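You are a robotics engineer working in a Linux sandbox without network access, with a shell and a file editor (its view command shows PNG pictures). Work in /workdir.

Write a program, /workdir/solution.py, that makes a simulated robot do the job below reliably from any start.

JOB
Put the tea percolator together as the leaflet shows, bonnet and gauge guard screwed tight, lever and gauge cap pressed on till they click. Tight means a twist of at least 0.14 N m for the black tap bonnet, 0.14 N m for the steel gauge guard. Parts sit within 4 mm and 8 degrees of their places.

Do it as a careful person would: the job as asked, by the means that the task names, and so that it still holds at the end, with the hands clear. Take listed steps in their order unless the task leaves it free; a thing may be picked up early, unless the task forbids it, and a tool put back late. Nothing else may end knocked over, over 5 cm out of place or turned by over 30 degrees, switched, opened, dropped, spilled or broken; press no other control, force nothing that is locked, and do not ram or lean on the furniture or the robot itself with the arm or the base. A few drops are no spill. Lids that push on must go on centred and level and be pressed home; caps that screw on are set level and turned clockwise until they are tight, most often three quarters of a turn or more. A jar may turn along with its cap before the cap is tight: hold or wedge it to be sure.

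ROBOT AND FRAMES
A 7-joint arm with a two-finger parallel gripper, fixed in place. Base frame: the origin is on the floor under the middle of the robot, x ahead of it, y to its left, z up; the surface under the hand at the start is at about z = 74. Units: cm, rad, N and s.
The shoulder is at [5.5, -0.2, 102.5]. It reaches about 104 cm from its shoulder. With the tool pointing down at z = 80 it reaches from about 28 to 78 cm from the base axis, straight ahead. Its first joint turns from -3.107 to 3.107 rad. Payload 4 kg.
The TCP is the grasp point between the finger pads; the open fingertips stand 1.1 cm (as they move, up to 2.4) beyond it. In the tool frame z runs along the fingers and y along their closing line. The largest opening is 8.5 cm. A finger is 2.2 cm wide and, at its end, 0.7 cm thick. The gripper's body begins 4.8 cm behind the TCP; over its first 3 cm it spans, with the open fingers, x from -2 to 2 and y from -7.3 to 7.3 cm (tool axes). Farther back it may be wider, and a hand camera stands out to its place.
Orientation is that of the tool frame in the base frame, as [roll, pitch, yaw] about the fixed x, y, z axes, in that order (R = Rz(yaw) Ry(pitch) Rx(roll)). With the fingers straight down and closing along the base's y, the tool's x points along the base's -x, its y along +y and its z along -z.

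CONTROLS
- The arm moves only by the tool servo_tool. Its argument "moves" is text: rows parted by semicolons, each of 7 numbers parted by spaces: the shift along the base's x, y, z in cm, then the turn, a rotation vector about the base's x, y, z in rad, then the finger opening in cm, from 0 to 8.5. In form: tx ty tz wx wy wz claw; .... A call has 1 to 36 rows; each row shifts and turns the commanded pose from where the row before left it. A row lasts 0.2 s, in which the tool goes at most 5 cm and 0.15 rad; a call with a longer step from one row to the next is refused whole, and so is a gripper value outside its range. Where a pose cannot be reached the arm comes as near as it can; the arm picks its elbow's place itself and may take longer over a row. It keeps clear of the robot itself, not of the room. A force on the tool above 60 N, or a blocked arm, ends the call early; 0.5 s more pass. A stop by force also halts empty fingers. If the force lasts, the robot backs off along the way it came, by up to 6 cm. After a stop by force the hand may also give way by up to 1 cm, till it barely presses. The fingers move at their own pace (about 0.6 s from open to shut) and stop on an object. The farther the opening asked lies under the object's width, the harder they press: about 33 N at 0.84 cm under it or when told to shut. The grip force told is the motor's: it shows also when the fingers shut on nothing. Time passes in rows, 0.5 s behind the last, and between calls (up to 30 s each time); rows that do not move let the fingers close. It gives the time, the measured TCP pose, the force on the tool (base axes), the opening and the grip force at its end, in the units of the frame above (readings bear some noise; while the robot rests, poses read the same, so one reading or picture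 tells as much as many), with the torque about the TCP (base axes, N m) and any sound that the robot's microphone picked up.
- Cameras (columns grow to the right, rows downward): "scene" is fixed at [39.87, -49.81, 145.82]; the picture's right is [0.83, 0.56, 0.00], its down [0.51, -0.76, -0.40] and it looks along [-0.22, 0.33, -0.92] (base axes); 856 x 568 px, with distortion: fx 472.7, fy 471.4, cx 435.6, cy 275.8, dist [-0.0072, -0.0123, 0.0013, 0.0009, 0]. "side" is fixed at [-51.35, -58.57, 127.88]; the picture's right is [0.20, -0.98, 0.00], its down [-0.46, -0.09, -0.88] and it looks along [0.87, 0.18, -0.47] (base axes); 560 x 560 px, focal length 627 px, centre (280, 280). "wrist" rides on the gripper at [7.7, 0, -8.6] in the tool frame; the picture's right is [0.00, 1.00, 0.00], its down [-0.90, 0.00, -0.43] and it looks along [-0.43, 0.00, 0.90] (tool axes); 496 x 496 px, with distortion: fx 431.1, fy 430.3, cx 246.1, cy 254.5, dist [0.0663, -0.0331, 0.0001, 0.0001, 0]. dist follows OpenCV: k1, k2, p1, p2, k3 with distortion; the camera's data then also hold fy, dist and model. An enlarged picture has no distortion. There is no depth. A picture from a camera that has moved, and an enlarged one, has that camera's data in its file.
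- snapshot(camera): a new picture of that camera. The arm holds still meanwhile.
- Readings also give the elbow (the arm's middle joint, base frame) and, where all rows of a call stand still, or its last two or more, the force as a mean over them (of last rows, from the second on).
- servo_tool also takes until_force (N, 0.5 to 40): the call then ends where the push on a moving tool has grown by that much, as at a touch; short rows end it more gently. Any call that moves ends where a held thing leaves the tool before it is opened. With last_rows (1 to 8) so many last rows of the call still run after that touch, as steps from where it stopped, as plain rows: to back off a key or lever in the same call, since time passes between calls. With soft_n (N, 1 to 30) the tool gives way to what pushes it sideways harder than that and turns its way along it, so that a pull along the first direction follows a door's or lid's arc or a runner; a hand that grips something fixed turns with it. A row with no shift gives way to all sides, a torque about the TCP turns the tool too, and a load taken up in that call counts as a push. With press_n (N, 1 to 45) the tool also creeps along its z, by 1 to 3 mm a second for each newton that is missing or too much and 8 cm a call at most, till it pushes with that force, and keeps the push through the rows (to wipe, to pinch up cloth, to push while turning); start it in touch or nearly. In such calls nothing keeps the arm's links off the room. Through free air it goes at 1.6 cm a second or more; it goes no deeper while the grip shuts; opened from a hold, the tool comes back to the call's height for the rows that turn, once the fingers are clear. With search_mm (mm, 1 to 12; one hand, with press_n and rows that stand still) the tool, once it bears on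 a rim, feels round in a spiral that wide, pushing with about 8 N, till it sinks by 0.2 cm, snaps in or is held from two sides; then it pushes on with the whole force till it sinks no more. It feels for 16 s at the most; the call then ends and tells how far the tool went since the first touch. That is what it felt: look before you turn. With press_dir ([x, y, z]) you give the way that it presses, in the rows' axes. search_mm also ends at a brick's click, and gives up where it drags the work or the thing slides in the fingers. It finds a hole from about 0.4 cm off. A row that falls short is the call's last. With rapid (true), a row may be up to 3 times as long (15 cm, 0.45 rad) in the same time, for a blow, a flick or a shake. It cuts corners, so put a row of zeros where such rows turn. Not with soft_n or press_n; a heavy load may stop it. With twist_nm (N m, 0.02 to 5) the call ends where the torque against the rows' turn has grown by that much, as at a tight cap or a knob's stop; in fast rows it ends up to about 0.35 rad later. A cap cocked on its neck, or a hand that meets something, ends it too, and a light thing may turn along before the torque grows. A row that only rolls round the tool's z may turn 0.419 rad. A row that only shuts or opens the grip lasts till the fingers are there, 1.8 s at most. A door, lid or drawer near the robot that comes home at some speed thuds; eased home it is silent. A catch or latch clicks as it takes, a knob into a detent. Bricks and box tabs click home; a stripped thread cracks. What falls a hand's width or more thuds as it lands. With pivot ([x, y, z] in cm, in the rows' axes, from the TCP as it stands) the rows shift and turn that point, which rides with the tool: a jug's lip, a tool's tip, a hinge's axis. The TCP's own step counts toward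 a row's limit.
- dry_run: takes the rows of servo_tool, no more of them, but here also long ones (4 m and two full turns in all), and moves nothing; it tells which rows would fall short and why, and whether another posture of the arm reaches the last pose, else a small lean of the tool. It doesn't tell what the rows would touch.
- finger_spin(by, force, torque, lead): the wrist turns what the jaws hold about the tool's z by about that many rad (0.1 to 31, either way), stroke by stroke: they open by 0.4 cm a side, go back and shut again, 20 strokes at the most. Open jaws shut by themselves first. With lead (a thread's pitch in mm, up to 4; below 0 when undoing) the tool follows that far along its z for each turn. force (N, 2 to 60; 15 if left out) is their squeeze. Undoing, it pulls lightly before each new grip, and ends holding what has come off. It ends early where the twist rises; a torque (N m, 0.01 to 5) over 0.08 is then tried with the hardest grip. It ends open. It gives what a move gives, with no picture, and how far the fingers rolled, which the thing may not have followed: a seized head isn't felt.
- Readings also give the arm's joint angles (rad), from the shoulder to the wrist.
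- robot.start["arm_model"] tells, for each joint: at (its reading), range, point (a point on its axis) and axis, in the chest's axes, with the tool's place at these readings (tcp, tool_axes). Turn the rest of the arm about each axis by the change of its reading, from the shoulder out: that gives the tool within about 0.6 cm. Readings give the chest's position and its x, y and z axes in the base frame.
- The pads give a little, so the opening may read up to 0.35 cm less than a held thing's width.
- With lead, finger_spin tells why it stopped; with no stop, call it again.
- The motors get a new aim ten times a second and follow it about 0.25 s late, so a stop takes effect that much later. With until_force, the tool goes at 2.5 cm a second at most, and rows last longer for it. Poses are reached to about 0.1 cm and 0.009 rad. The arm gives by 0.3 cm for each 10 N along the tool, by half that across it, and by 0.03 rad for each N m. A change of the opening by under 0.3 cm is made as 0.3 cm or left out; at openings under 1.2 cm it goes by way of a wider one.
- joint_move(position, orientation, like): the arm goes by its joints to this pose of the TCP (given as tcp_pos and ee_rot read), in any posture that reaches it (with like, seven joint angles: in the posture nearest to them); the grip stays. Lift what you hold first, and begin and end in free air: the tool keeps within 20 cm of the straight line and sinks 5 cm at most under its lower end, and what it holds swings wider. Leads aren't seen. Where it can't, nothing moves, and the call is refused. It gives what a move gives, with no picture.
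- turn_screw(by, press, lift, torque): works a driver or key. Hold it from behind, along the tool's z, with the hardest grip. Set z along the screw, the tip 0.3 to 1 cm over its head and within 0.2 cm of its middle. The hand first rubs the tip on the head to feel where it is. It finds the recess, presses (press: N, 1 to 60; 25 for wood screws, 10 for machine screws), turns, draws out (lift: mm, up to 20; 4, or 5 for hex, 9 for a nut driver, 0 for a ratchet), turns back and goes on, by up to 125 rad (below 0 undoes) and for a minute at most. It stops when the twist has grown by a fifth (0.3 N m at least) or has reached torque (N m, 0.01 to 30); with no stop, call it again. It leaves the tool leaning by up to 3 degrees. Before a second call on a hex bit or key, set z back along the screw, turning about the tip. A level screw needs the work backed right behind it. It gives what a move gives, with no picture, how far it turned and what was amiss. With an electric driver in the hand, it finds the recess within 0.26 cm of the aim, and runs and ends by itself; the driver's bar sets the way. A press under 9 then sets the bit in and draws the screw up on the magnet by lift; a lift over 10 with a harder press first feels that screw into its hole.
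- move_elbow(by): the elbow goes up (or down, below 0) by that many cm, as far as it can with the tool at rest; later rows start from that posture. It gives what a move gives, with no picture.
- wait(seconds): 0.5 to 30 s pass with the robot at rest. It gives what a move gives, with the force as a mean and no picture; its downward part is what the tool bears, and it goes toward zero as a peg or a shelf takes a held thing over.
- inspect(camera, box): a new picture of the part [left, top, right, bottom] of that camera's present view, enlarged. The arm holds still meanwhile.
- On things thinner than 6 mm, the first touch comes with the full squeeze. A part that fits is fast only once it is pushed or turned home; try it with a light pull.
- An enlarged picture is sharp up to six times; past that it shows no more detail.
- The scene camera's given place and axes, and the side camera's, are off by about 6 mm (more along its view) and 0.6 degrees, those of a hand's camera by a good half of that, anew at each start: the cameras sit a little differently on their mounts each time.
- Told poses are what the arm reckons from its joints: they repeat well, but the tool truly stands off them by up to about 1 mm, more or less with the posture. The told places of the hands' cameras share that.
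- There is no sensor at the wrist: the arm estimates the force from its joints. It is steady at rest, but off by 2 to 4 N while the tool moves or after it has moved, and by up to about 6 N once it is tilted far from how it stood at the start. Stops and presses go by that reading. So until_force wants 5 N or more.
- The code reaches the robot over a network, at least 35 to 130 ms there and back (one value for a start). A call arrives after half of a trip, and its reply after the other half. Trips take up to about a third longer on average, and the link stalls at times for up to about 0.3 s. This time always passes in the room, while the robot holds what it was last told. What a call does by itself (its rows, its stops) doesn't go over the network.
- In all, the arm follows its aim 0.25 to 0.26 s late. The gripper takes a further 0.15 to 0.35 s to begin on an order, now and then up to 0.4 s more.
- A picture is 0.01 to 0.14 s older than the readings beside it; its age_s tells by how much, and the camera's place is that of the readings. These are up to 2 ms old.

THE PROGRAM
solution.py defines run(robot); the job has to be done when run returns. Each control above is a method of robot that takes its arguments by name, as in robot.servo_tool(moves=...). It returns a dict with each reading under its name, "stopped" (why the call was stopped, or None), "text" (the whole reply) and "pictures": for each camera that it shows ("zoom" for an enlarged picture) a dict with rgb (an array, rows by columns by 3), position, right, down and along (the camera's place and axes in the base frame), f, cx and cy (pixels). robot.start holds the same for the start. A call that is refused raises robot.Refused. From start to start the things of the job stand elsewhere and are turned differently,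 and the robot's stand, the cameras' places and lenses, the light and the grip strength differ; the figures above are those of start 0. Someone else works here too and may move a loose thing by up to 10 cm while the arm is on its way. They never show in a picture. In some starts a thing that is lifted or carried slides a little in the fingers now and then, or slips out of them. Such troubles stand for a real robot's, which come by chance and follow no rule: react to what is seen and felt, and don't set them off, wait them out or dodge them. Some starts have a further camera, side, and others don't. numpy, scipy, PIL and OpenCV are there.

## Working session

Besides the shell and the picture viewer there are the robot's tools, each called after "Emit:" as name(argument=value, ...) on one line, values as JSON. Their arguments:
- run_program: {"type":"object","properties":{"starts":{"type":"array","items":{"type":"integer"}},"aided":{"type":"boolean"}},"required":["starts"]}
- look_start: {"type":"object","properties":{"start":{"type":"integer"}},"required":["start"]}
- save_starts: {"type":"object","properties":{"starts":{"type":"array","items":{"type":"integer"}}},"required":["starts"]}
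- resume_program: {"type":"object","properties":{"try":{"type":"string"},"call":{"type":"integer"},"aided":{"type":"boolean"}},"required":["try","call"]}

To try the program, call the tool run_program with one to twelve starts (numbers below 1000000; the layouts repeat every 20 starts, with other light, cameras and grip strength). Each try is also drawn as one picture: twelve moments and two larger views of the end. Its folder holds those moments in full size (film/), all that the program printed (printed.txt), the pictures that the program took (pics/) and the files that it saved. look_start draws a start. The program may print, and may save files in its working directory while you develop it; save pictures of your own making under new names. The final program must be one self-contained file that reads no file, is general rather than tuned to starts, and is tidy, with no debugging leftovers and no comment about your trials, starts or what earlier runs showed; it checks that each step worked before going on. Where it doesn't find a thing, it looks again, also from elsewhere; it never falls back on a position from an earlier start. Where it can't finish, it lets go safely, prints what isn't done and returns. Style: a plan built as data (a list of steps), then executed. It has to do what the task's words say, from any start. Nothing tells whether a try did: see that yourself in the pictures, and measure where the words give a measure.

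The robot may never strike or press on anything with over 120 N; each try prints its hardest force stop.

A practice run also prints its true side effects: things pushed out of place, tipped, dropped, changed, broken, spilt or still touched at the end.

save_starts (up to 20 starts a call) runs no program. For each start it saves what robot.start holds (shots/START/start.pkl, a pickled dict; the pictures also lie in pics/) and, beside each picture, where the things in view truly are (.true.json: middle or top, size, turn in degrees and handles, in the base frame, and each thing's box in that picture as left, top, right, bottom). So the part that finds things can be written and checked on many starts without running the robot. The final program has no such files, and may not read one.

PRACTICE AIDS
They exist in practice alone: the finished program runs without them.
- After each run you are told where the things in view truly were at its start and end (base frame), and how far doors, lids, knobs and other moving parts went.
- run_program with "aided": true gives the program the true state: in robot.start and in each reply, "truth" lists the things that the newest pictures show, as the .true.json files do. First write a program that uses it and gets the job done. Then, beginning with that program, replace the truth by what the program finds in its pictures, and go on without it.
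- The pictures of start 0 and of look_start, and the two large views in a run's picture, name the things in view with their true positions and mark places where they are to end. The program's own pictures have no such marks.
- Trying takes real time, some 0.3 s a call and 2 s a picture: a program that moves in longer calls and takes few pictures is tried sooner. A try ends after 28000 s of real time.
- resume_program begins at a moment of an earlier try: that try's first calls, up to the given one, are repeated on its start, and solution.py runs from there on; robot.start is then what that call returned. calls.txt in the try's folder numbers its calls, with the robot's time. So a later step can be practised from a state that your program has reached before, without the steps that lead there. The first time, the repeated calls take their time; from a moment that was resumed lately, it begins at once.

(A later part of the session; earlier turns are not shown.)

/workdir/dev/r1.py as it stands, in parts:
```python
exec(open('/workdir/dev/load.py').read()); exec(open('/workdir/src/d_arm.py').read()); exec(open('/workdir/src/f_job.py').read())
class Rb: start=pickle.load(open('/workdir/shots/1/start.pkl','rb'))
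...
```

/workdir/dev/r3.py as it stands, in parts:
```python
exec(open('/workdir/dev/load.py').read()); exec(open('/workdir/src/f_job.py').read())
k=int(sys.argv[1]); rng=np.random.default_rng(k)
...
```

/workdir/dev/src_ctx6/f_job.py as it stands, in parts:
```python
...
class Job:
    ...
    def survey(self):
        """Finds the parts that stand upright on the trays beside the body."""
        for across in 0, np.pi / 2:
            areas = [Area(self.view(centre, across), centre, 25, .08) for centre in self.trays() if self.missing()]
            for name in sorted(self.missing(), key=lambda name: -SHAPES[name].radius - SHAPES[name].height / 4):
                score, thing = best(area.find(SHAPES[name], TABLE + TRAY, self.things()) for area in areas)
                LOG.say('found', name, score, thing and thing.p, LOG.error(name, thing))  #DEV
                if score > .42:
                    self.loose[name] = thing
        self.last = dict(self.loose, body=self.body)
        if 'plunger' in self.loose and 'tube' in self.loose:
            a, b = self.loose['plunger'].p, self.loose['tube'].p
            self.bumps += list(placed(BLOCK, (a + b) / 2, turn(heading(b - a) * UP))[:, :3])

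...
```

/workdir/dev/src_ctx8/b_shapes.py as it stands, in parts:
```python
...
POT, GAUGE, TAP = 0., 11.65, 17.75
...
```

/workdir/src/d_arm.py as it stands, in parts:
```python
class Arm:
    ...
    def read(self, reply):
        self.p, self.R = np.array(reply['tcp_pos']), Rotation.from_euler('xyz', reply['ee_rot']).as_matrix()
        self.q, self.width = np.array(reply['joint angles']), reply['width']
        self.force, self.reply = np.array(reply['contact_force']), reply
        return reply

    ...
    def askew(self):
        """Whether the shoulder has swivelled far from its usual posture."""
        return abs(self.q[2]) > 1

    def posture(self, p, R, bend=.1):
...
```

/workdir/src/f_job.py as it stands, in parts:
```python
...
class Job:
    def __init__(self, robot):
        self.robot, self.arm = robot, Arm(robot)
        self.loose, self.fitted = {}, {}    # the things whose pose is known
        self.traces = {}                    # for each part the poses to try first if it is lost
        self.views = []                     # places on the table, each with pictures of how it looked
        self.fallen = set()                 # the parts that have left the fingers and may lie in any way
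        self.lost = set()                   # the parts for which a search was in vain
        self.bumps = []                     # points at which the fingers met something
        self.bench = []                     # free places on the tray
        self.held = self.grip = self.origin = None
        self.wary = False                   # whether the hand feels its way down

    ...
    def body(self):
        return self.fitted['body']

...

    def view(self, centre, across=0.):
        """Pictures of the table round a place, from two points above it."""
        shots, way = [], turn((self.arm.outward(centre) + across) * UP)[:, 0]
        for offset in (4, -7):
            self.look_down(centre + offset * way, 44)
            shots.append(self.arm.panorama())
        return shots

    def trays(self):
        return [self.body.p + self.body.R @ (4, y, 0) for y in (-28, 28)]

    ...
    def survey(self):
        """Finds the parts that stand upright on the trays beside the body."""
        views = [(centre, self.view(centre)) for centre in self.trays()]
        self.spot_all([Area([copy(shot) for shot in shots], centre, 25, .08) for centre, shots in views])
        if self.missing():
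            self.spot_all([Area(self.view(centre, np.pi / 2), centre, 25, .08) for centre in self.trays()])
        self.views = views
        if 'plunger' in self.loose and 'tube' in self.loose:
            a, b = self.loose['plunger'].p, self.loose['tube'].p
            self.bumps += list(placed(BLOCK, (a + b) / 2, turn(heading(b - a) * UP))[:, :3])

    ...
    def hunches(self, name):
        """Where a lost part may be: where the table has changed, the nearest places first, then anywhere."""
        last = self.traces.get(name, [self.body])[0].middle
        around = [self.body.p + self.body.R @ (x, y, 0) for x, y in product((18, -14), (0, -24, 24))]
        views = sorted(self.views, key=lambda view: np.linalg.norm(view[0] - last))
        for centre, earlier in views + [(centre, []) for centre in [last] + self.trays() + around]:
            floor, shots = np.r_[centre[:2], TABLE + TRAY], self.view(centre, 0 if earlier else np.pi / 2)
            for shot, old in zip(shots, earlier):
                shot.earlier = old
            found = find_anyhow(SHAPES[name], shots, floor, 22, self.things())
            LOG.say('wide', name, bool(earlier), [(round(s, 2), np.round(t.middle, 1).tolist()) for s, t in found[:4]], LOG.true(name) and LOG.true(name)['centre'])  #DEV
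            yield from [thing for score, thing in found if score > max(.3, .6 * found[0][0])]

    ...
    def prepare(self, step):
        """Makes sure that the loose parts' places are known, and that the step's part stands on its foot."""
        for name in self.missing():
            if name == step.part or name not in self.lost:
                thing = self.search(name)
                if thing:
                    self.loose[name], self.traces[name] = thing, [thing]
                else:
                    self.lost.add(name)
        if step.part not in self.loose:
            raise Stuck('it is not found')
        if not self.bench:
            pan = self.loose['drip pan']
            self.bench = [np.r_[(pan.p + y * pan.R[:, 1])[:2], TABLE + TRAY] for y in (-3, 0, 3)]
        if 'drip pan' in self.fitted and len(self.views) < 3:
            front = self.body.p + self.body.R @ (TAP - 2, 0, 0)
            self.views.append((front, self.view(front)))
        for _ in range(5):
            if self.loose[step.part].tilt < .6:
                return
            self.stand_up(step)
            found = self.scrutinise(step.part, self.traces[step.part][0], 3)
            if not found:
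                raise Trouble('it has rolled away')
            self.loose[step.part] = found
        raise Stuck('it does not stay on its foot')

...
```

```bash
cd /workdir; L=runs/044_start208/log.txt; grep -E '^ +#|^JUMP|^STEP|^TROUBLE|^MOVED' $L | sed -E 's/^ +(#[0-9]+) ([a-z]+) [0-9]+ (\{[^}]*\})? *(\[[^]]*\]).* q (\[[^]]*\]).*/\1 \2 \4 \5/' > /tmp/l.txt; grep -B5 -A4 '^JUMP' /tmp/l.txt | cut -c1-150; grep -E '^STEP|^TROUBLE|^MOVED' /tmp/l.txt | cut -c1-150
```

```text
STEP valve cup 0 real 56.571
#67 servo [ 11.6  -35.75 102.41] [-1.24  0.24  0.36  1.68 -0.21  1.36  2.44]
#68 servo [ 21.36 -29.78 106.88] [-1.39 -0.25 -0.21  2.09 -0.11  0.85  0.13]
#73 servo [ 16.37 -20.   106.85] [-1.67 -0.59 -0.2   2.24 -0.32  1.07  0.48]
#78 servo [ 19.58 -27.81 102.18] [-3.06 -0.36 -1.52  1.88 -0.37  1.3  -0.7 ]
JUMP [ 19.563 -27.969 102.4  ] [ 19.58 -27.81 102.18] [-3.06  -0.36  -1.518  1.876 -0.374  1.304 -0.705]
#79 servo [ 19.63 -27.77 110.29] [-2.94 -0.31 -1.39  1.66 -0.3   1.54 -0.78]
#80 jump [ 19.59 -27.99 110.4 ] [-1.31  0.   -0.18  1.67  0.    1.47 -1.23]
#81 servo [ 19.5  -27.89  95.17] [-1.27  0.13 -0.16  2.05  0.02  0.96 -1.26]
#83 servo [ 19.51 -27.82 102.4 ] [-1.26  0.04 -0.14  1.9   0.    1.2  -1.24]
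--
#196 servo [ 19.56 -27.86 102.41] [-2.2   0.72 -1.84  1.87  0.69  1.52  1.49]
#197 servo [ 19.34 -27.85 102.38] [-2.05  0.1  -0.98  1.88  0.09  1.21 -1.31]
#198 servo [ 19.31 -27.84  99.6 ] [-2.    0.14 -0.97  1.94  0.13  1.12 -1.36]
#200 servo [ 19.11 -27.79 102.42] [-2.04  0.09 -0.96  1.88  0.07  1.21 -1.29]
#201 servo [ 19.39 -27.78 102.46] [-2.27  0.58 -1.74  1.87  0.58  1.41  1.19]
JUMP [ 19.429 -27.919 102.4  ] [ 19.39 -27.78 102.46] [-2.271  0.578 -1.742  1.871  0.579  1.414  1.187]
#202 servo [ 19.35 -27.61 110.45] [-2.32  0.52 -1.85  1.66  0.5   1.63  1.25]
#203 jump [ 19.43 -27.91 110.42] [-1.33  0.   -0.21  1.67  0.    1.47  1.91]
#204 servo [ 19.45 -27.9   99.55] [-1.3   0.07 -0.19  1.96  0.02  1.11  1.9 ]
#206 servo [ 19.47 -27.87 102.47] [-1.3   0.04 -0.18  1.9   0.01  1.2   1.91]
--
#324 servo [ 23.97 -32.21  89.32] [-1.59  0.44 -0.71  1.98  0.38  0.85  0.17]
#325 servo [ 23.97 -32.2   89.32] [-1.59  0.44 -0.71  1.98  0.38  0.85  0.18]
#326 servo [ 23.98 -32.21  99.83] [-1.7   0.28 -0.8   1.78  0.22  1.16  0.33]
#327 servo [ 23.99 -32.19 102.42] [-1.71  0.25 -0.8   1.72  0.19  1.24  0.36]
#328 servo [ 23.75 -32.16 102.75] [-1.91  0.35 -1.13  1.71  0.33  1.29  1.51]
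JUMP [ 23.838 -32.096 102.8  ] [ 23.75 -32.16 102.75] [-1.909  0.353 -1.127  1.709  0.33   1.293  1.51 ]
#329 servo [ 23.71 -32.23 110.42] [-1.93  0.29 -1.15  1.51  0.26  1.51  1.58]
#330 jump [ 23.79 -32.11 110.4 ] [-1.09  0.13 -0.03  1.53  0.    1.48  1.85]
#331 servo [ 23.83 -31.99 102.8 ] [-1.09  0.17 -0.02  1.74  0.    1.24  1.85]
STEP tube 0 real 335.334
--
#481 servo [ 55.11 -22.8  102.67] [-0.15  0.6   0.56  1.14 -0.3   1.47  0.2 ]
#482 servo [ 54.93 -23.06 102.56] [-0.4   0.57  0.07  1.13 -0.04  1.44  2.12]
#483 servo [ 55.   -23.06  86.24] [-0.4   0.72  0.07  1.43 -0.05  1.    2.13]
#485 servo [ 55.17 -22.95 102.64] [-0.39  0.58  0.09  1.13 -0.04  1.44  2.12]
#486 servo [ 54.92 -23.2  102.62] [ 0.04  0.71  1.02  1.16 -0.59  1.56 -1.7 ]
JUMP [ 54.756 -23.206 102.4  ] [ 54.92 -23.2  102.62] [ 0.04   0.709  1.023  1.155 -0.59   1.562 -1.7  ]
#487 servo [ 55.05 -23.16 110.59] [-0.03  0.68  1.04  0.9  -0.59  1.8  -1.76]
#488 jump [ 54.78 -23.18 110.43] [-0.33  0.57  0.26  0.89 -0.14  1.69 -2.02]
#489 servo [ 54.7  -23.23  86.16] [-0.32  0.72  0.22  1.44 -0.18  1.   -1.96]
#491 servo [ 54.63 -23.19 102.49] [-0.31  0.57  0.26  1.16 -0.15  1.43 -1.99]
STEP drip pan 0 real 3.767
STEP valve cup 0 real 56.571
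STEP plunger 0 real 93.824
STEP bonnet 0 real 121.699
STEP lever 0 real 191.253
STEP seal 0 real 222.443
STEP guard 0 real 254.169
STEP tube 0 real 335.334
STEP cap 0 real 363.192
STEP stem 0 real 386.812
STEP basket 0 real 406.931
STEP cover 0 real 430.519
MOVED steel basket cover [51.3, -30.0, 75.7] -135.0 0 #441 -> [51.5, -29.6, 75.7] -135.0 0 #442
MOVED steel basket cover [51.5, -29.6, 75.7] -135.0 0 #442 -> [52.3, -28.1, 75.7] -135.0 0 #443
MOVED steel basket cover [52.3, -28.1, 75.7] -135.0 0 #443 -> [54.8, -23.3, 75.7] -135.0 0 #444
TROUBLE it is not between the fingers # 446
STEP cover 1 real 445.428
STEP lid 0 real 515.708
```

```bash
cd /workdir; for L in runs/038_*/log.txt runs/040_*/log.txt; do echo "$L jumps $(grep -c '^JUMP' $L) short $(grep -c 'out of reach' $L) $(grep -A4 '^STEP valve cup 0' $L | grep -E '^ +#' | sed -E 's/^ +(#[0-9]+) ([a-z]+) [0-9]+ (\{[^}]*\})? *(\[[^]]*\]).* q7 ([-0-9.]+).*/\4 \5/' | sed -n 2,4p | tr '\n' ' ')"; done
```

```text
runs/038_start80/log.txt jumps 1 short 1 [ 24.92 -26.47 106.98] 0.15 [ 18.44 -17.51 106.96] 0.54 [ 23.19 -24.14 102.36] -0.84 
runs/038_start81/log.txt jumps 0 short 0 [ 31.25   9.04 106.97] -0.42 [ 20.92   5.23 106.97] -0.54 [ 28.72   9.01 102.29] -1.92 
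runs/038_start82/log.txt jumps 0 short 0 [ 32.45 -35.38 106.43] 0.01 [ 25.79 -26.6  106.45] 0.07 [ 30.62 -33.3  102.3 ] -1.41 
runs/038_start83/log.txt jumps 0 short 0 [ 24.98 -33.39 107.09] 0.02 [ 19.64 -23.77 107.02] 0.28 [ 23.1  -31.39 102.49] -1.46 
runs/038_start84/log.txt jumps 0 short 0 [ 28.14 -36.99 107.26] 0.03 [ 22.55 -27.66 107.33] 0.11 [ 26.75 -34.99 102.38] -1.36 
runs/038_start85/log.txt jumps 0 short 0 [ 31.42  -1.34 106.83] 0.32 [ 20.43  -0.8  106.73] 0.35 [ 28.44  -1.13 102.3 ] -1.43 
runs/038_start86/log.txt jumps 1 short 1 [ 31.83  -1.4  106.38] 0.3 [ 20.85  -0.93 106.38] 0.36 [ 28.8   -1.11 102.33] -1.45 
runs/038_start87/log.txt jumps 1 short 0 [ 23.23 -32.05 106.19] 0.18 [ 17.93 -22.41 106.1 ] 0.48 [ 21.73 -29.61 102.34] -1.55 
runs/038_start88/log.txt jumps 0 short 0 [ 21.15 -30.16 107.63] 0.12 [ 16.19 -20.36 107.58] 0.34 [ 19.33 -28.08 102.35] -1.34 
runs/038_start92/log.txt jumps 0 short 0 [ 32.01  -0.14 107.44] 0.3 [ 21.    -0.01 107.44] 0.35 [ 29.48  -0.17 102.51] -1.53 
runs/040_start103/log.txt jumps 0 short 0 [ 24.86 -33.79 107.14] 0.11 [ 19.47 -24.2  107.1 ] 0.33 [ 23.05 -31.52 102.31] -1.5 
runs/040_start124/log.txt jumps 0 short 0 [ 28.48 -36.99 106.49] -0.0 [ 22.77 -27.6  106.49] 0.06 [ 26.56 -35.21 102.4 ] -1.35 
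runs/040_start127/log.txt jumps 0 short 0 [ 23.39 -31.72 106.56] 0.0 [ 18.17 -22.12 106.62] 0.3 [ 21.7  -29.7  102.27] -1.5 
runs/040_start129/log.txt jumps 0 short 0 [ 24.88 -26.6  106.58] 1.11 [ 18.57 -17.6  106.52] 1.28 [ 23.05 -24.65 102.31] -0.2 
runs/040_start134/log.txt jumps 0 short 0 [ 34.73  -0.8  106.04] -0.39 [ 23.81  -0.51 106.03] -0.5 [ 32.09  -0.91 102.34] -1.53 
runs/040_start135/log.txt jumps 1 short 1 [ 24.67 -26.52 106.96] 0.15 [ 18.35 -17.42 106.95] 0.52 [ 23.1  -24.57 102.35] -0.86 
runs/040_start136/log.txt jumps 0 short 0 [ 32.71 -27.58 106.06] -0.01 [ 25.1  -19.67 106.04] -0.24 [ 30.88 -25.88 102.38] -1.54 
runs/040_start137/log.txt jumps 0 short 0 [ 31.81  -5.85 107.78] 0.13 [ 21.1   -3.16 107.73] 0.14 [ 28.5   -5.96 102.42] -1.28 
runs/040_start85/log.txt jumps 0 short 0 [ 31.45  -1.29 106.83] 0.3 [ 20.47  -0.8  106.81] 0.36 [ 28.46  -1.03 102.37] -1.43 
runs/040_start86/log.txt jumps 0 short 0 [ 31.69  -1.35 106.48] -0.71 [ 20.68  -0.93 106.44] -0.85 [ 28.5   -1.12 102.46] -1.6 
```

```bash
cd /workdir; python3 - <<'E'
p='src/f_job.py'; s=open(p).read()
def rep(a,b):
    global s
    assert s.count(a)==1,a
    s=s.replace(a,b)
rep("# places on the table, each with pictures of how it looked","# places on the table, each with how it was viewed and how it looked")
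rep("views = [(centre, self.view(centre)) for centre in self.trays()]","views = [(centre, 0., self.view(centre, 0.)) for centre in self.trays()]")
rep("for centre, shots in views])","for centre, _, shots in views])")
rep('''    def view(self, centre, across=0.):
        """Pictures of the table round a place, from two points above it."""''','''    def view(self, centre, across):
        """Pictures of the table round a place, from two points above it on a line at this angle to the arm."""''')
rep("for centre, earlier in views + [(centre, []) for centre in [last] + self.trays() + around]:","for centre, across, earlier in views + [(centre, np.pi / 2, []) for centre in [last] + self.trays() + around]:")
rep("self.view(centre, 0 if earlier else np.pi / 2)","self.view(centre, across)")
rep("front = self.body.p + self.body.R @ (TAP - 2, 0, 0)","front = self.body.p + self.body.R @ (GAUGE + 1, 0, 0)")
rep("self.views.append((front, self.view(front)))","self.views.append((front, np.pi / 2, self.view(front, np.pi / 2)))")
open(p,'w').write(s)
p='src/d_arm.py'; s=open(p).read()
rep("abs(self.q[2]) > 1\n","abs(self.q[2]) > 1.2 or abs(self.q[0]) > 2.7\n")
open(p,'w').write(s)
E
cat src/e_hook.py; awk 'length>120 && !/#DEV/' src/f_job.py src/d_arm.py; ./build.sh f_job.py
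```

```text
_run = run
def run(robot):
    rng = np.random.default_rng(int(abs(robot.start['tcp_pos'][0] * 1000 + robot.start['pictures']['scene']['rgb'][::50, ::50].sum())))
    names = [s.part for s in PLAN]
    todo = {n: (rng.choice([0, 0, 0, 2]), rng.uniform(0, 1)) for n in rng.choice(names, 2, replace=False, p=np.array([1, 2, 2, 2, 2, 2, 2, 2, 2, 2, 1, 1, .5]) / 21.5)}
    class P:
        start = robot.start; Refused = robot.Refused
        def __getattr__(self, name): return getattr(robot, name)
        def servo_tool(self, moves, **k):
            rows = [[float(x) for x in r.split()] for r in moves.split(';')]
            if LOG.held in todo and not k and len(rows) > 2:
                n, f = todo[LOG.held]
                if n == 2 or n == 1 and abs(rows[0][2]) > 1:
                    todo[LOG.held] = (n - 1 if n == 2 else 0, f)
                    if n == 2: todo[LOG.held] = (0, f)
                else:
                    del todo[LOG.held]
                    i = int(f * (len(rows) - 2)); w = self.last['width']; o = rows[0][6]
                    rows = rows[:i] + [r[:6] + [min(w + 1, 8.5)] for r in rows[i:i + 3]] + [[0] * 6 + [min(w + 1, 8.5)]] * 2 + [[0] * 6 + [o]] * 3
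                    r = dict(robot.servo_tool(moves='; '.join(' '.join('%.4f' % x for x in r) for r in rows)))
                    r['stopped'] = 'the held thing left the tool'
                    print('INDUCED', LOG.held, np.round(r['tcp_pos']), '#', LOG.n)
                    return r
            P.last = robot.servo_tool(moves=moves, **k)
            return P.last
    _run(P())
```

Emit:
run_program(starts=[208,205,124,129,135,210,211,212,213,214], aided=true)

```text
start 208: the program ran to its end; ended at 795 s after 473 calls; force stops 0; side effects: none; picture: runs/045_start208/film.png
truly, at the start (base frame, cm): tea percolator middle [27.2, -35.7, 85.2], turned -135.0 degrees; white valve cup middle [25.6, -58.6, 75.9], turned -135.0 degrees; brass plunger middle [7.1, -41.8, 77.2], turned -135.0 degrees; orange gauge seal middle [11.1, -72.9, 75.2], turned -135.0 degrees; clear gauge tube middle [2.9, -46.0, 78.7], turned -135.0 degrees; steel riser stem middle [-4.6, -54.1, 80.8], turned -135.0 degrees; steel tea basket middle [60.1, -18.2, 76.4], turned 157.0 degrees; steel basket cover middle [51.3, -30.0, 75.7], turned -135.0 degrees; percolator lid middle [43.8, -12.7, 76.8], turned -135.0 degrees; grey drip pan middle [15.0, -54.4, 75.4], turned -135.0 degrees; black tap bonnet middle [20.0, -63.6, 75.8], turned -135.0 degrees; red tap lever middle [15.6, -68.4, 77.5], turned -135.0 degrees; steel gauge guard middle [4.0, -56.3, 78.9], turned -135.0 degrees; blue gauge cap middle [-0.7, -61.0, 75.9], turned -135.0 degrees; teal parts tray middle [9.7, -56.9, 75.1], turned -135.0 degrees
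truly, at the end (base frame, cm): tea percolator middle [27.2, -35.6, 85.2], turned -136.0 degrees; white valve cup middle [19.6, -27.8, 85.7], turned -135.0 degrees; brass plunger middle [19.6, -27.8, 87.8], turned -121.0 degrees; orange gauge seal middle [23.9, -32.1, 86.0], turned -135.0 degrees; clear gauge tube middle [23.9, -32.1, 91.1], turned -104.0 degrees; steel riser stem middle [32.0, -40.5, 88.4], turned -105.0 degrees; steel tea basket middle [32.1, -40.4, 91.5], turned 127.0 degrees; percolator lid middle [32.1, -40.5, 98.1], turned -165.0 degrees; grey drip pan middle [19.6, -27.8, 75.8], turned -135.0 degrees; black tap bonnet middle [19.6, -27.8, 86.6], turned -121.0 degrees; red tap lever middle [19.6, -27.8, 91.1], turned -135.0 degrees; steel gauge guard middle [23.8, -32.1, 89.3], turned -104.0 degrees; blue gauge cap middle [23.8, -32.1, 94.5], turned -104.0 degrees
real 563 calls 473 q3 1.80 jumps 1

start 205: the program ran to its end; ended at 1021 s after 545 calls; force stops 0; side effects: none; picture: runs/045_start205/film.png
truly, at the start (base frame, cm): tea percolator middle [39.5, -1.0, 85.2], turned -90.0 degrees; white valve cup middle [54.9, -18.9, 75.9], turned -90.0 degrees; brass plunger middle [29.9, -19.8, 77.2], turned -90.0 degrees; orange gauge seal middle [54.5, -39.2, 75.2], turned -90.0 degrees; clear gauge tube middle [29.9, -25.8, 78.7], turned -90.0 degrees; steel riser stem middle [30.2, -36.8, 80.8], turned -90.0 degrees; steel tea basket middle [53.0, 33.9, 76.4], turned -90.0 degrees; steel basket cover middle [53.8, 21.4, 75.7], turned -143.0 degrees; percolator lid middle [35.5, 26.9, 76.8], turned -90.0 degrees; grey drip pan middle [44.4, -23.3, 75.4], turned -90.0 degrees; black tap bonnet middle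 [54.4, -26.4, 75.8], turned -90.0 degrees; red tap lever middle [54.6, -32.9, 77.5], turned -90.0 degrees; steel gauge guard middle [37.9, -32.3, 78.9], turned -90.0 degrees; blue gauge cap middle [37.8, -39.0, 75.9], turned -90.0 degrees; teal parts tray middle [42.5, 26.9, 74.7], turned -90.0 degrees
truly, at the end (base frame, cm): tea percolator middle [39.4, -1.0, 85.2], turned -91.0 degrees; white valve cup middle [28.5, -0.9, 85.7], turned -75.0 degrees; brass plunger middle [28.5, -0.8, 87.8], turned -56.0 degrees; orange gauge seal middle [34.5, -0.9, 86.0], turned -63.0 degrees; clear gauge tube middle [34.5, -0.8, 91.1], turned -45.0 degrees; steel riser stem middle [46.2, -1.1, 88.4], turned -45.0 degrees; steel tea basket middle [46.3, -1.1, 91.5], turned -114.0 degrees; percolator lid middle [46.4, -1.1, 98.1], turned -131.0 degrees; grey drip pan middle [28.5, -0.9, 75.8], turned -90.0 degrees; black tap bonnet middle [28.4, -0.9, 86.6], turned -76.0 degrees; red tap lever middle [28.4, -0.9, 91.1], turned -90.0 degrees; steel gauge guard middle [34.5, -0.9, 89.3], turned -44.0 degrees; blue gauge cap middle [34.5, -0.9, 94.5], turned -75.0 degrees
SLID lever [ 0.13 -0.    0.25] [ 0.15 -0.04  0.26] 1 # 223
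seal: the arm cannot get there: it found no way there; nothing moved; trying again
real 668 calls 544 q3 2.62 jumps 3 lid [-0.25 -0.02  0.  ] tilt 0 yaw 0 age 0;

start 124: the program ran to its end; ended at 1081 s after 581 calls; force stops 0; side effects: none; picture: runs/045_start124/film.png
truly, at the start (base frame, cm): tea percolator middle [34.4, -42.7, 85.2], turned -133.0 degrees; white valve cup middle [32.2, -66.1, 75.9], turned -135.0 degrees; brass plunger middle [13.8, -49.1, 77.2], turned -135.0 degrees; orange gauge seal middle [17.6, -80.2, 75.2], turned -135.0 degrees; clear gauge tube middle [9.6, -53.4, 78.7], turned -135.0 degrees; steel riser stem middle [2.0, -61.4, 80.8], turned -135.0 degrees; steel tea basket middle [70.7, -22.4, 76.4], turned 85.0 degrees; steel basket cover middle [61.9, -35.5, 75.7], turned -129.0 degrees; percolator lid middle [52.7, -19.0, 76.8], turned -129.0 degrees; grey drip pan middle [21.6, -61.9, 75.4], turned -135.0 degrees; black tap bonnet middle [26.5, -71.1, 75.8], turned -135.0 degrees; red tap lever middle [22.1, -75.8, 77.5], turned -135.0 degrees; steel gauge guard middle [10.6, -63.6, 78.9], turned -135.0 degrees; blue gauge cap middle [5.9, -68.4, 75.9], turned -135.0 degrees; teal parts tray middle [58.2, -23.4, 74.7], turned -129.0 degrees
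truly, at the end (base frame, cm): tea percolator middle [34.4, -42.7, 85.2], turned -133.0 degrees; white valve cup middle [26.5, -35.2, 85.7], turned -135.0 degrees; brass plunger middle [26.4, -35.2, 87.8], turned -118.0 degrees; orange gauge seal middle [30.9, -39.4, 86.0], turned -105.0 degrees; clear gauge tube middle [30.8, -39.3, 91.1], turned -119.0 degrees; steel riser stem middle [39.4, -47.4, 88.4], turned -105.0 degrees; steel tea basket middle [39.4, -47.4, 91.5], turned 69.0 degrees; steel basket cover middle [39.4, -47.4, 94.2], turned -144.0 degrees; percolator lid middle [39.5, -47.4, 98.1], turned -144.0 degrees; grey drip pan middle [26.5, -35.2, 75.8], turned -134.0 degrees; black tap bonnet middle [26.4, -35.2, 86.6], turned -120.0 degrees; red tap lever middle [26.4, -35.2, 91.1], turned -133.0 degrees; steel gauge guard middle [30.9, -39.4, 89.3], turned -119.0 degrees; blue gauge cap middle [30.9, -39.4, 94.5], turned -105.0 degrees
seal: it has slipped out; trying again
DROPPED seal [ 30.4 -39.   93.4] ['heard: snap'] # 248
seal: it has slipped out; trying again
DROPPED seal [ 17.2 -80.1  79.5] ['heard: snap'] # 297
real 646 calls 581 q3 1.55 jumps 1

start 129: the program ran to its end; ended at 1147 s after 588 calls; force stops 0; side effects: none; picture: runs/045_start129/film.png
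truly, at the start (base frame, cm): tea percolator middle [30.7, -32.1, 85.2], turned -135.0 degrees; white valve cup middle [28.8, -55.2, 75.9], turned -132.0 degrees; brass plunger middle [9.4, -39.3, 77.2], turned -132.0 degrees; orange gauge seal middle [15.1, -70.2, 75.2], turned -132.0 degrees; clear gauge tube middle [5.4, -43.8, 78.7], turned -132.0 degrees; steel riser stem middle [-1.7, -52.3, 80.8], turned -132.0 degrees; steel tea basket middle [68.1, -13.0, 76.4], turned -84.0 degrees; steel basket cover middle [57.1, -25.4, 75.7], turned -135.0 degrees; percolator lid middle [49.8, -8.0, 76.8], turned -135.0 degrees; grey drip pan middle [17.9, -51.6, 75.4], turned -132.0 degrees; black tap bonnet middle [23.4, -60.5, 75.8], turned -132.0 degrees; red tap lever middle [19.3, -65.5, 77.5], turned -132.0 degrees; steel gauge guard middle [7.1, -54.0, 78.9], turned -132.0 degrees; blue gauge cap middle [2.7, -59.0, 75.9], turned -132.0 degrees; teal parts tray middle [54.7, -13.0, 74.7], turned -135.0 degrees
truly, at the end (base frame, cm): tea percolator middle [30.7, -32.1, 85.2], turned -135.0 degrees; white valve cup middle [23.0, -24.3, 85.7], turned -132.0 degrees; brass plunger middle [23.0, -24.4, 87.8], turned -114.0 degrees; orange gauge seal middle [27.3, -28.7, 86.0], turned -116.0 degrees; clear gauge tube middle [27.3, -28.6, 91.1], turned -101.0 degrees; steel riser stem middle [35.7, -36.9, 88.4], turned -102.0 degrees; steel tea basket middle [35.6, -36.9, 91.5], turned -114.0 degrees; steel basket cover middle [35.7, -36.9, 94.2], turned -151.0 degrees; percolator lid middle [35.6, -37.0, 98.1], turned -165.0 degrees; grey drip pan middle [23.0, -24.2, 75.8], turned -134.0 degrees; black tap bonnet middle [23.0, -24.3, 86.6], turned -171.0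 degrees; red tap lever middle [23.0, -24.3, 91.1], turned -135.0 degrees; steel gauge guard middle [27.3, -28.6, 89.3], turned -101.0 degrees; blue gauge cap middle [27.3, -28.6, 94.5], turned -103.0 degrees
bonnet: it is not between the fingers; trying again
bonnet: the arm cannot get there: it found no way there; nothing moved; trying again
real 725 calls 587 q3 1.97 jumps 3

start 135: the program ran to its end; ended at 932 s after 496 calls; force stops 0; side effects: none; picture: runs/045_start135/film.png
truly, at the start (base frame, cm): tea percolator middle [30.7, -32.1, 85.2], turned -135.0 degrees; white valve cup middle [28.2, -56.2, 75.9], turned -137.0 degrees; brass plunger middle [10.3, -38.7, 77.2], turned -137.0 degrees; orange gauge seal middle [13.3, -70.0, 75.2], turned -137.0 degrees; clear gauge tube middle [6.0, -42.9, 78.7], turned -137.0 degrees; steel riser stem middle [-1.8, -50.6, 80.8], turned -137.0 degrees; steel tea basket middle [65.5, -13.2, 76.4], turned 160.0 degrees; steel basket cover middle [55.9, -26.1, 75.7], turned -132.0 degrees; percolator lid middle [47.6, -9.1, 76.8], turned -132.0 degrees; grey drip pan middle [17.7, -51.7, 75.4], turned -137.0 degrees; black tap bonnet middle [22.4, -61.0, 75.8], turned -137.0 degrees; red tap lever middle [17.9, -65.6, 77.5], turned -137.0 degrees; steel gauge guard middle [6.7, -53.1, 78.9], turned -137.0 degrees; blue gauge cap middle [1.9, -57.8, 75.9], turned -137.0 degrees; teal parts tray middle [52.8, -13.8, 74.7], turned -132.0 degrees
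truly, at the end (base frame, cm): tea percolator middle [33.7, -30.5, 85.2], turned -152.0 degrees; white valve cup middle [28.6, -20.9, 85.7], turned -118.0 degrees; brass plunger middle [28.6, -20.9, 87.8], turned -108.0 degrees; orange gauge seal middle [31.4, -26.2, 86.0], turned -122.0 degrees; clear gauge tube middle [31.3, -26.2, 91.1], turned -91.0 degrees; steel riser stem middle [37.0, -36.6, 88.4], turned -107.0 degrees; steel tea basket middle [36.9, -36.5, 91.5], turned 130.0 degrees; percolator lid middle [37.0, -36.5, 98.1], turned -162.0 degrees; grey drip pan middle [18.7, -28.7, 75.0], turned -137.0 degrees; black tap bonnet middle [28.5, -20.9, 86.6], turned -62.0 degrees; red tap lever middle [28.5, -20.9, 91.1], turned -152.0 degrees; steel gauge guard middle [31.4, -26.3, 89.3], turned -90.0 degrees; blue gauge cap middle [31.4, -26.3, 94.5], turned -91.0 degrees
valve cup: its place is not seen clearly; trying again
real 625 calls 496 q3 1.82 jumps 3 drip pan [-2.37 12.4  -0.8 ] tilt 0 yaw 15.0 age 0;

start 210: the program ran to its end; ended at 1039 s after 546 calls; force stops 0; side effects: none; picture: runs/045_start210/film.png
truly, at the start (base frame, cm): tea percolator middle [37.8, -25.1, 85.2], turned -135.0 degrees; white valve cup middle [35.9, -48.4, 75.9], turned -134.0 degrees; brass plunger middle [17.2, -31.8, 77.2], turned -134.0 degrees; orange gauge seal middle [21.7, -62.9, 75.2], turned -134.0 degrees; clear gauge tube middle [13.0, -36.2, 78.7], turned -134.0 degrees; steel riser stem middle [5.6, -44.3, 80.8], turned -134.0 degrees; steel tea basket middle [69.7, -6.9, 76.4], turned 48.0 degrees; steel basket cover middle [62.1, -19.8, 75.7], turned 91.0 degrees; percolator lid middle [55.4, -2.0, 76.8],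 turned -132.0 degrees; grey drip pan middle [25.2, -44.4, 75.4], turned -134.0 degrees; black tap bonnet middle [30.4, -53.5, 75.8], turned -134.0 degrees; red tap lever middle [26.0, -58.3, 77.5], turned -134.0 degrees; steel gauge guard middle [14.3, -46.4, 78.9], turned -134.0 degrees; blue gauge cap middle [9.7, -51.2, 75.9], turned -134.0 degrees; teal parts tray middle [20.0, -47.0, 75.1], turned -134.0 degrees
truly, at the end (base frame, cm): tea percolator middle [37.8, -25.1, 85.2], turned -135.0 degrees; white valve cup middle [30.0, -17.4, 85.7], turned -117.0 degrees; brass plunger middle [30.0, -17.4, 87.8], turned -80.0 degrees; orange gauge seal middle [34.4, -21.6, 86.0], turned -103.0 degrees; clear gauge tube middle [34.3, -21.6, 91.1], turned -82.0 degrees; steel riser stem middle [42.6, -29.8, 88.4], turned -90.0 degrees; steel tea basket middle [42.6, -29.9, 91.5], turned 36.0 degrees; steel basket cover middle [42.7, -29.9, 94.2], turned 90.0 degrees; percolator lid middle [42.8, -29.9, 98.1], turned -161.0 degrees; grey drip pan middle [30.1, -17.2, 75.8], turned -135.0 degrees; black tap bonnet middle [30.0, -17.3, 86.6], turned -150.0 degrees; red tap lever middle [30.0, -17.3, 91.1], turned -135.0 degrees; steel gauge guard middle [34.3, -21.6, 89.3], turned -103.0 degrees; blue gauge cap middle [34.3, -21.6, 94.5], turned -104.0 degrees
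SLID drip pan [-0.11  0.    0.32] [-0.    0.03  0.31] 4 # 57
bonnet: it is not between the fingers; trying again
SLID lever [0.03 0.   0.27] [-0.04 -0.02  0.23] 0 # 278
SLID stem [-0.05  0.    0.51] [ 0.03 -0.01  0.43] 1 # 468
real 692 calls 546 q3 1.82 jumps 2

start 211: the program ran to its end; ended at 799 s after 479 calls; force stops 0; side effects: none; picture: runs/045_start211/film.png
truly, at the start (base frame, cm): tea percolator middle [34.3, -28.6, 85.2], turned -135.0 degrees; white valve cup middle [32.2, -52.0, 75.9], turned -135.0 degrees; brass plunger middle [13.8, -35.0, 77.2], turned -135.0 degrees; orange gauge seal middle [17.6, -66.1, 75.2], turned -135.0 degrees; clear gauge tube middle [9.6, -39.2, 78.7], turned -135.0 degrees; steel riser stem middle [2.0, -47.2, 80.8], turned -135.0 degrees; steel tea basket middle [68.7, -10.0, 76.4], turned 12.0 degrees; steel basket cover middle [61.6, -21.3, 75.7], turned 132.0 degrees; percolator lid middle [50.9, -5.6, 76.8], turned -135.0 degrees; grey drip pan middle [21.6, -47.7, 75.4], turned -135.0 degrees; black tap bonnet middle [26.5, -56.9, 75.8], turned -135.0 degrees; red tap lever middle [22.1, -61.7, 77.5], turned -135.0 degrees; steel gauge guard middle [10.6, -49.5, 78.9], turned -135.0 degrees; blue gauge cap middle [5.9, -54.2, 75.9], turned -135.0 degrees; teal parts tray middle [16.3, -50.2, 75.1], turned -135.0 degrees
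truly, at the end (base frame, cm): tea percolator middle [34.3, -28.5, 85.2], turned -136.0 degrees; white valve cup middle [26.7, -20.7, 85.7], turned -120.0 degrees; brass plunger middle [26.7, -20.7, 87.8], turned -108.0 degrees; orange gauge seal middle [31.0, -25.0, 86.0], turned -105.0 degrees; clear gauge tube middle [31.0, -25.0, 91.1], turned -105.0 degrees; steel riser stem middle [39.1, -33.3, 88.4], turned -90.0 degrees; steel tea basket middle [39.2, -33.3, 91.5], turned -22.0 degrees; steel basket cover middle [39.3, -33.3, 94.2], turned 116.0 degrees; percolator lid middle [39.2, -33.4, 98.1], turned -165.0 degrees; grey drip pan middle [26.8, -20.7, 75.8], turned -136.0 degrees; black tap bonnet middle [26.7, -20.6, 86.6], turned -121.0 degrees; red tap lever middle [26.7, -20.6, 91.1], turned -134.0 degrees; steel gauge guard middle [31.0, -25.0, 89.3], turned -103.0 degrees; blue gauge cap middle [31.0, -25.0, 94.5], turned -90.0 degrees
real 577 calls 479 q3 1.79 jumps 1 cover [-0.18 -0.26  0.  ] tilt 0 yaw 0 age 0;

start 212: the program ran to its end; ended at 804 s after 479 calls; force stops 0; side effects: none; picture: runs/045_start212/film.png
truly, at the start (base frame, cm): tea percolator middle [40.4, -0.7, 85.2], turned -92.0 degrees; white valve cup middle [54.5, -19.0, 75.9], turned -90.0 degrees; brass plunger middle [29.5, -20.0, 77.2], turned -90.0 degrees; orange gauge seal middle [54.2, -39.3, 75.2], turned -90.0 degrees; clear gauge tube middle [29.5, -26.0, 78.7], turned -90.0 degrees; steel riser stem middle [29.8, -37.0, 80.8], turned -90.0 degrees; steel tea basket middle [52.5, 37.5, 76.4], turned -84.0 degrees; steel basket cover middle [54.1, 23.6, 75.7], turned -84.0 degrees; percolator lid middle [35.9, 28.6, 76.8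], turned -84.0 degrees; grey drip pan middle [44.0, -23.5, 75.4], turned -90.0 degrees; black tap bonnet middle [54.0, -26.5, 75.8], turned -90.0 degrees; red tap lever middle [54.2, -33.0, 77.5], turned -90.0 degrees; steel gauge guard middle [37.5, -32.5, 78.9], turned -90.0 degrees; blue gauge cap middle [37.5, -39.2, 75.9], turned -90.0 degrees; teal parts tray middle [42.8, 29.4, 74.7], turned -84.0 degrees
truly, at the end (base frame, cm): tea percolator middle [40.4, -0.6, 85.2], turned -92.0 degrees; white valve cup middle [29.4, -0.3, 85.7], turned -76.0 degrees; brass plunger middle [29.4, -0.3, 87.8], turned -61.0 degrees; orange gauge seal middle [35.6, -0.4, 86.0], turned -114.0 degrees; clear gauge tube middle [35.5, -0.5, 91.1], turned -45.0 degrees; steel riser stem middle [47.2, -0.9, 88.4], turned -24.0 degrees; steel tea basket middle [47.1, -0.9, 91.5], turned -114.0 degrees; steel basket cover middle [47.1, -0.9, 94.2], turned -103.0 degrees; percolator lid middle [47.3, -0.8, 98.1], turned -129.0 degrees; grey drip pan middle [29.4, -0.2, 75.8], turned -92.0 degrees; black tap bonnet middle [29.5, -0.3, 86.6], turned -75.0 degrees; red tap lever middle [29.5, -0.3, 91.1], turned -92.0 degrees; steel gauge guard middle [35.6, -0.5, 89.3], turned -44.0 degrees; blue gauge cap middle [35.6, -0.5, 94.5], turned -45.0 degrees
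SLID lever [0.05 0.   0.4 ] [ 0.09 -0.03  0.3 ] 1 # 217
real 593 calls 479 q3 2.48 jumps 2

start 213: the program ran to its end; ended at 801 s after 485 calls; force stops 0; side effects: none; picture: runs/045_start213/film.png
truly, at the start (base frame, cm): tea percolator middle [36.0, -37.0, 85.2], turned -132.0 degrees; white valve cup middle [32.2, -59.0, 75.9], turned -135.0 degrees; brass plunger middle [13.8, -42.1, 77.2], turned -135.0 degrees; orange gauge seal middle [17.6, -73.2, 75.2], turned -135.0 degrees; clear gauge tube middle [9.6, -46.3, 78.7], turned -135.0 degrees; steel riser stem middle [2.0, -54.3, 80.8], turned -135.0 degrees; steel tea basket middle [68.7, -17.0, 76.4], turned 38.0 degrees; steel basket cover middle [57.7, -30.5, 75.7], turned -150.0 degrees; percolator lid middle [50.9, -12.7, 76.8], turned -135.0 degrees; grey drip pan middle [21.6, -54.8, 75.4], turned -135.0 degrees; black tap bonnet middle [26.5, -64.0, 75.8], turned -135.0 degrees; red tap lever middle [22.1, -68.7, 77.5], turned -135.0 degrees; steel gauge guard middle [10.6, -56.6, 78.9], turned -135.0 degrees; blue gauge cap middle [5.9, -61.3, 75.9], turned -135.0 degrees; teal parts tray middle [16.3, -57.3, 75.1], turned -135.0 degrees; teal parts tray middle [55.9, -17.6, 74.7], turned -135.0 degrees
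truly, at the end (base frame, cm): tea percolator middle [36.0, -37.0, 85.2], turned -132.0 degrees; white valve cup middle [28.0, -29.6, 85.7], turned -134.0 degrees; brass plunger middle [28.0, -29.7, 87.8], turned -120.0 degrees; orange gauge seal middle [32.5, -33.8, 86.0], turned -105.0 degrees; clear gauge tube middle [32.5, -33.8, 91.1], turned -119.0 degrees; steel riser stem middle [41.1, -41.6, 88.4], turned -105.0 degrees; steel tea basket middle [41.1, -41.6, 91.5], turned 8.0 degrees; steel basket cover middle [41.1, -41.5, 94.2], turned -164.0 degrees; percolator lid middle [41.1, -41.7, 98.1], turned -165.0 degrees; grey drip pan middle [27.8, -29.6, 75.8], turned -132.0 degrees; black tap bonnet middle [27.9, -29.7, 86.6], turned -117.0 degrees; red tap lever middle [27.9, -29.7, 91.1], turned -133.0 degrees; steel gauge guard middle [32.4, -33.8, 89.3], turned -119.0 degrees; blue gauge cap middle [32.4, -33.8, 94.5], turned -105.0 degrees
real 573 calls 485 q3 1.71 jumps 2

start 214: the program ran to its end; ended at 1715 s after 923 calls; force stops 0; side effects: none; picture: runs/045_start214/film.png
truly, at the start (base frame, cm): tea percolator middle [42.7, -0.7, 85.2], turned -89.0 degrees; white valve cup middle [54.5, -19.0, 75.9], turned -90.0 degrees; brass plunger middle [29.5, -20.0, 77.2], turned -90.0 degrees; orange gauge seal middle [54.2, -39.3, 75.2], turned -90.0 degrees; clear gauge tube middle [29.5, -26.0, 78.7], turned -90.0 degrees; steel riser stem middle [29.8, -37.0, 80.8], turned -90.0 degrees; steel tea basket middle [52.5, 34.4, 76.4], turned -88.0 degrees; steel basket cover middle [54.3, 19.7, 75.7], turned -149.0 degrees; percolator lid middle [35.2, 26.8, 76.8], turned -88.0 degrees; grey drip pan middle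 [44.0, -23.5, 75.4], turned -90.0 degrees; black tap bonnet middle [54.0, -26.5, 75.8], turned -90.0 degrees; red tap lever middle [54.2, -33.0, 77.5], turned -90.0 degrees; steel gauge guard middle [37.5, -32.5, 78.9], turned -90.0 degrees; blue gauge cap middle [37.5, -39.2, 75.9], turned -90.0 degrees; teal parts tray middle [42.0, -29.0, 75.1], turned -90.0 degrees
truly, at the end (base frame, cm): tea percolator middle [42.7, -0.7, 85.2], turned -90.0 degrees; white valve cup middle [31.8, -0.7, 85.7], turned -75.0 degrees; brass plunger middle [31.8, -0.7, 87.8], turned -60.0 degrees; clear gauge tube middle [37.9, -0.7, 91.1], turned -75.0 degrees; steel riser stem middle [49.6, -0.7, 88.4], turned -24.0 degrees; steel tea basket middle [56.0, 10.1, 76.9], turned 8.0 degrees; steel basket cover middle [54.2, 20.5, 75.7], turned -150.0 degrees; percolator lid middle [35.2, 26.8, 76.8], turned -88.0 degrees; grey drip pan middle [31.7, -0.8, 75.8], turned -90.0 degrees; black tap bonnet middle [31.7, -0.8, 86.6], turned -75.0 degrees; red tap lever middle [31.7, -0.8, 91.1], turned -89.0 degrees; steel gauge guard middle [37.8, -0.8, 89.3], turned -44.0 degrees; blue gauge cap middle [37.8, -0.8, 94.5], turned -45.0 degrees; teal parts tray middle [42.2, 27.1, 74.7], turned -88.0 degrees
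SLID lever [0.04 0.   0.37] [ 0.04 -0.05  0.22] 1 # 215
basket: the arm is stopped on its way; trying again
DROPPED basket [ 52.    4.8 104.3] ['heard: thud'] # 424
basket: the fingers meet something; trying again
basket: the fingers meet something; trying again
basket: the fingers meet something; trying again
basket: the fingers meet something; trying again
basket: the fingers meet something; trying again
basket: it is not where it was; trying again
basket: the fingers meet something; trying again
basket: the arm is stopped on its way; trying again
basket: the arm is stopped on its way; trying again
basket: it keeps going wrong. Not done: basket, cover, lid
real 1027 calls 923 q3 2.28 jumps 5 basket [ -6.55 -10.8  -15.6 ] tilt 169 yaw 0 age 0; cover [ -4.75 -21.2  -18.5 ] tilt 0 yaw 0 age 0; lid [ 14.25 -27.5  -21.3 ] tilt 0 yaw 0 age 0;
```

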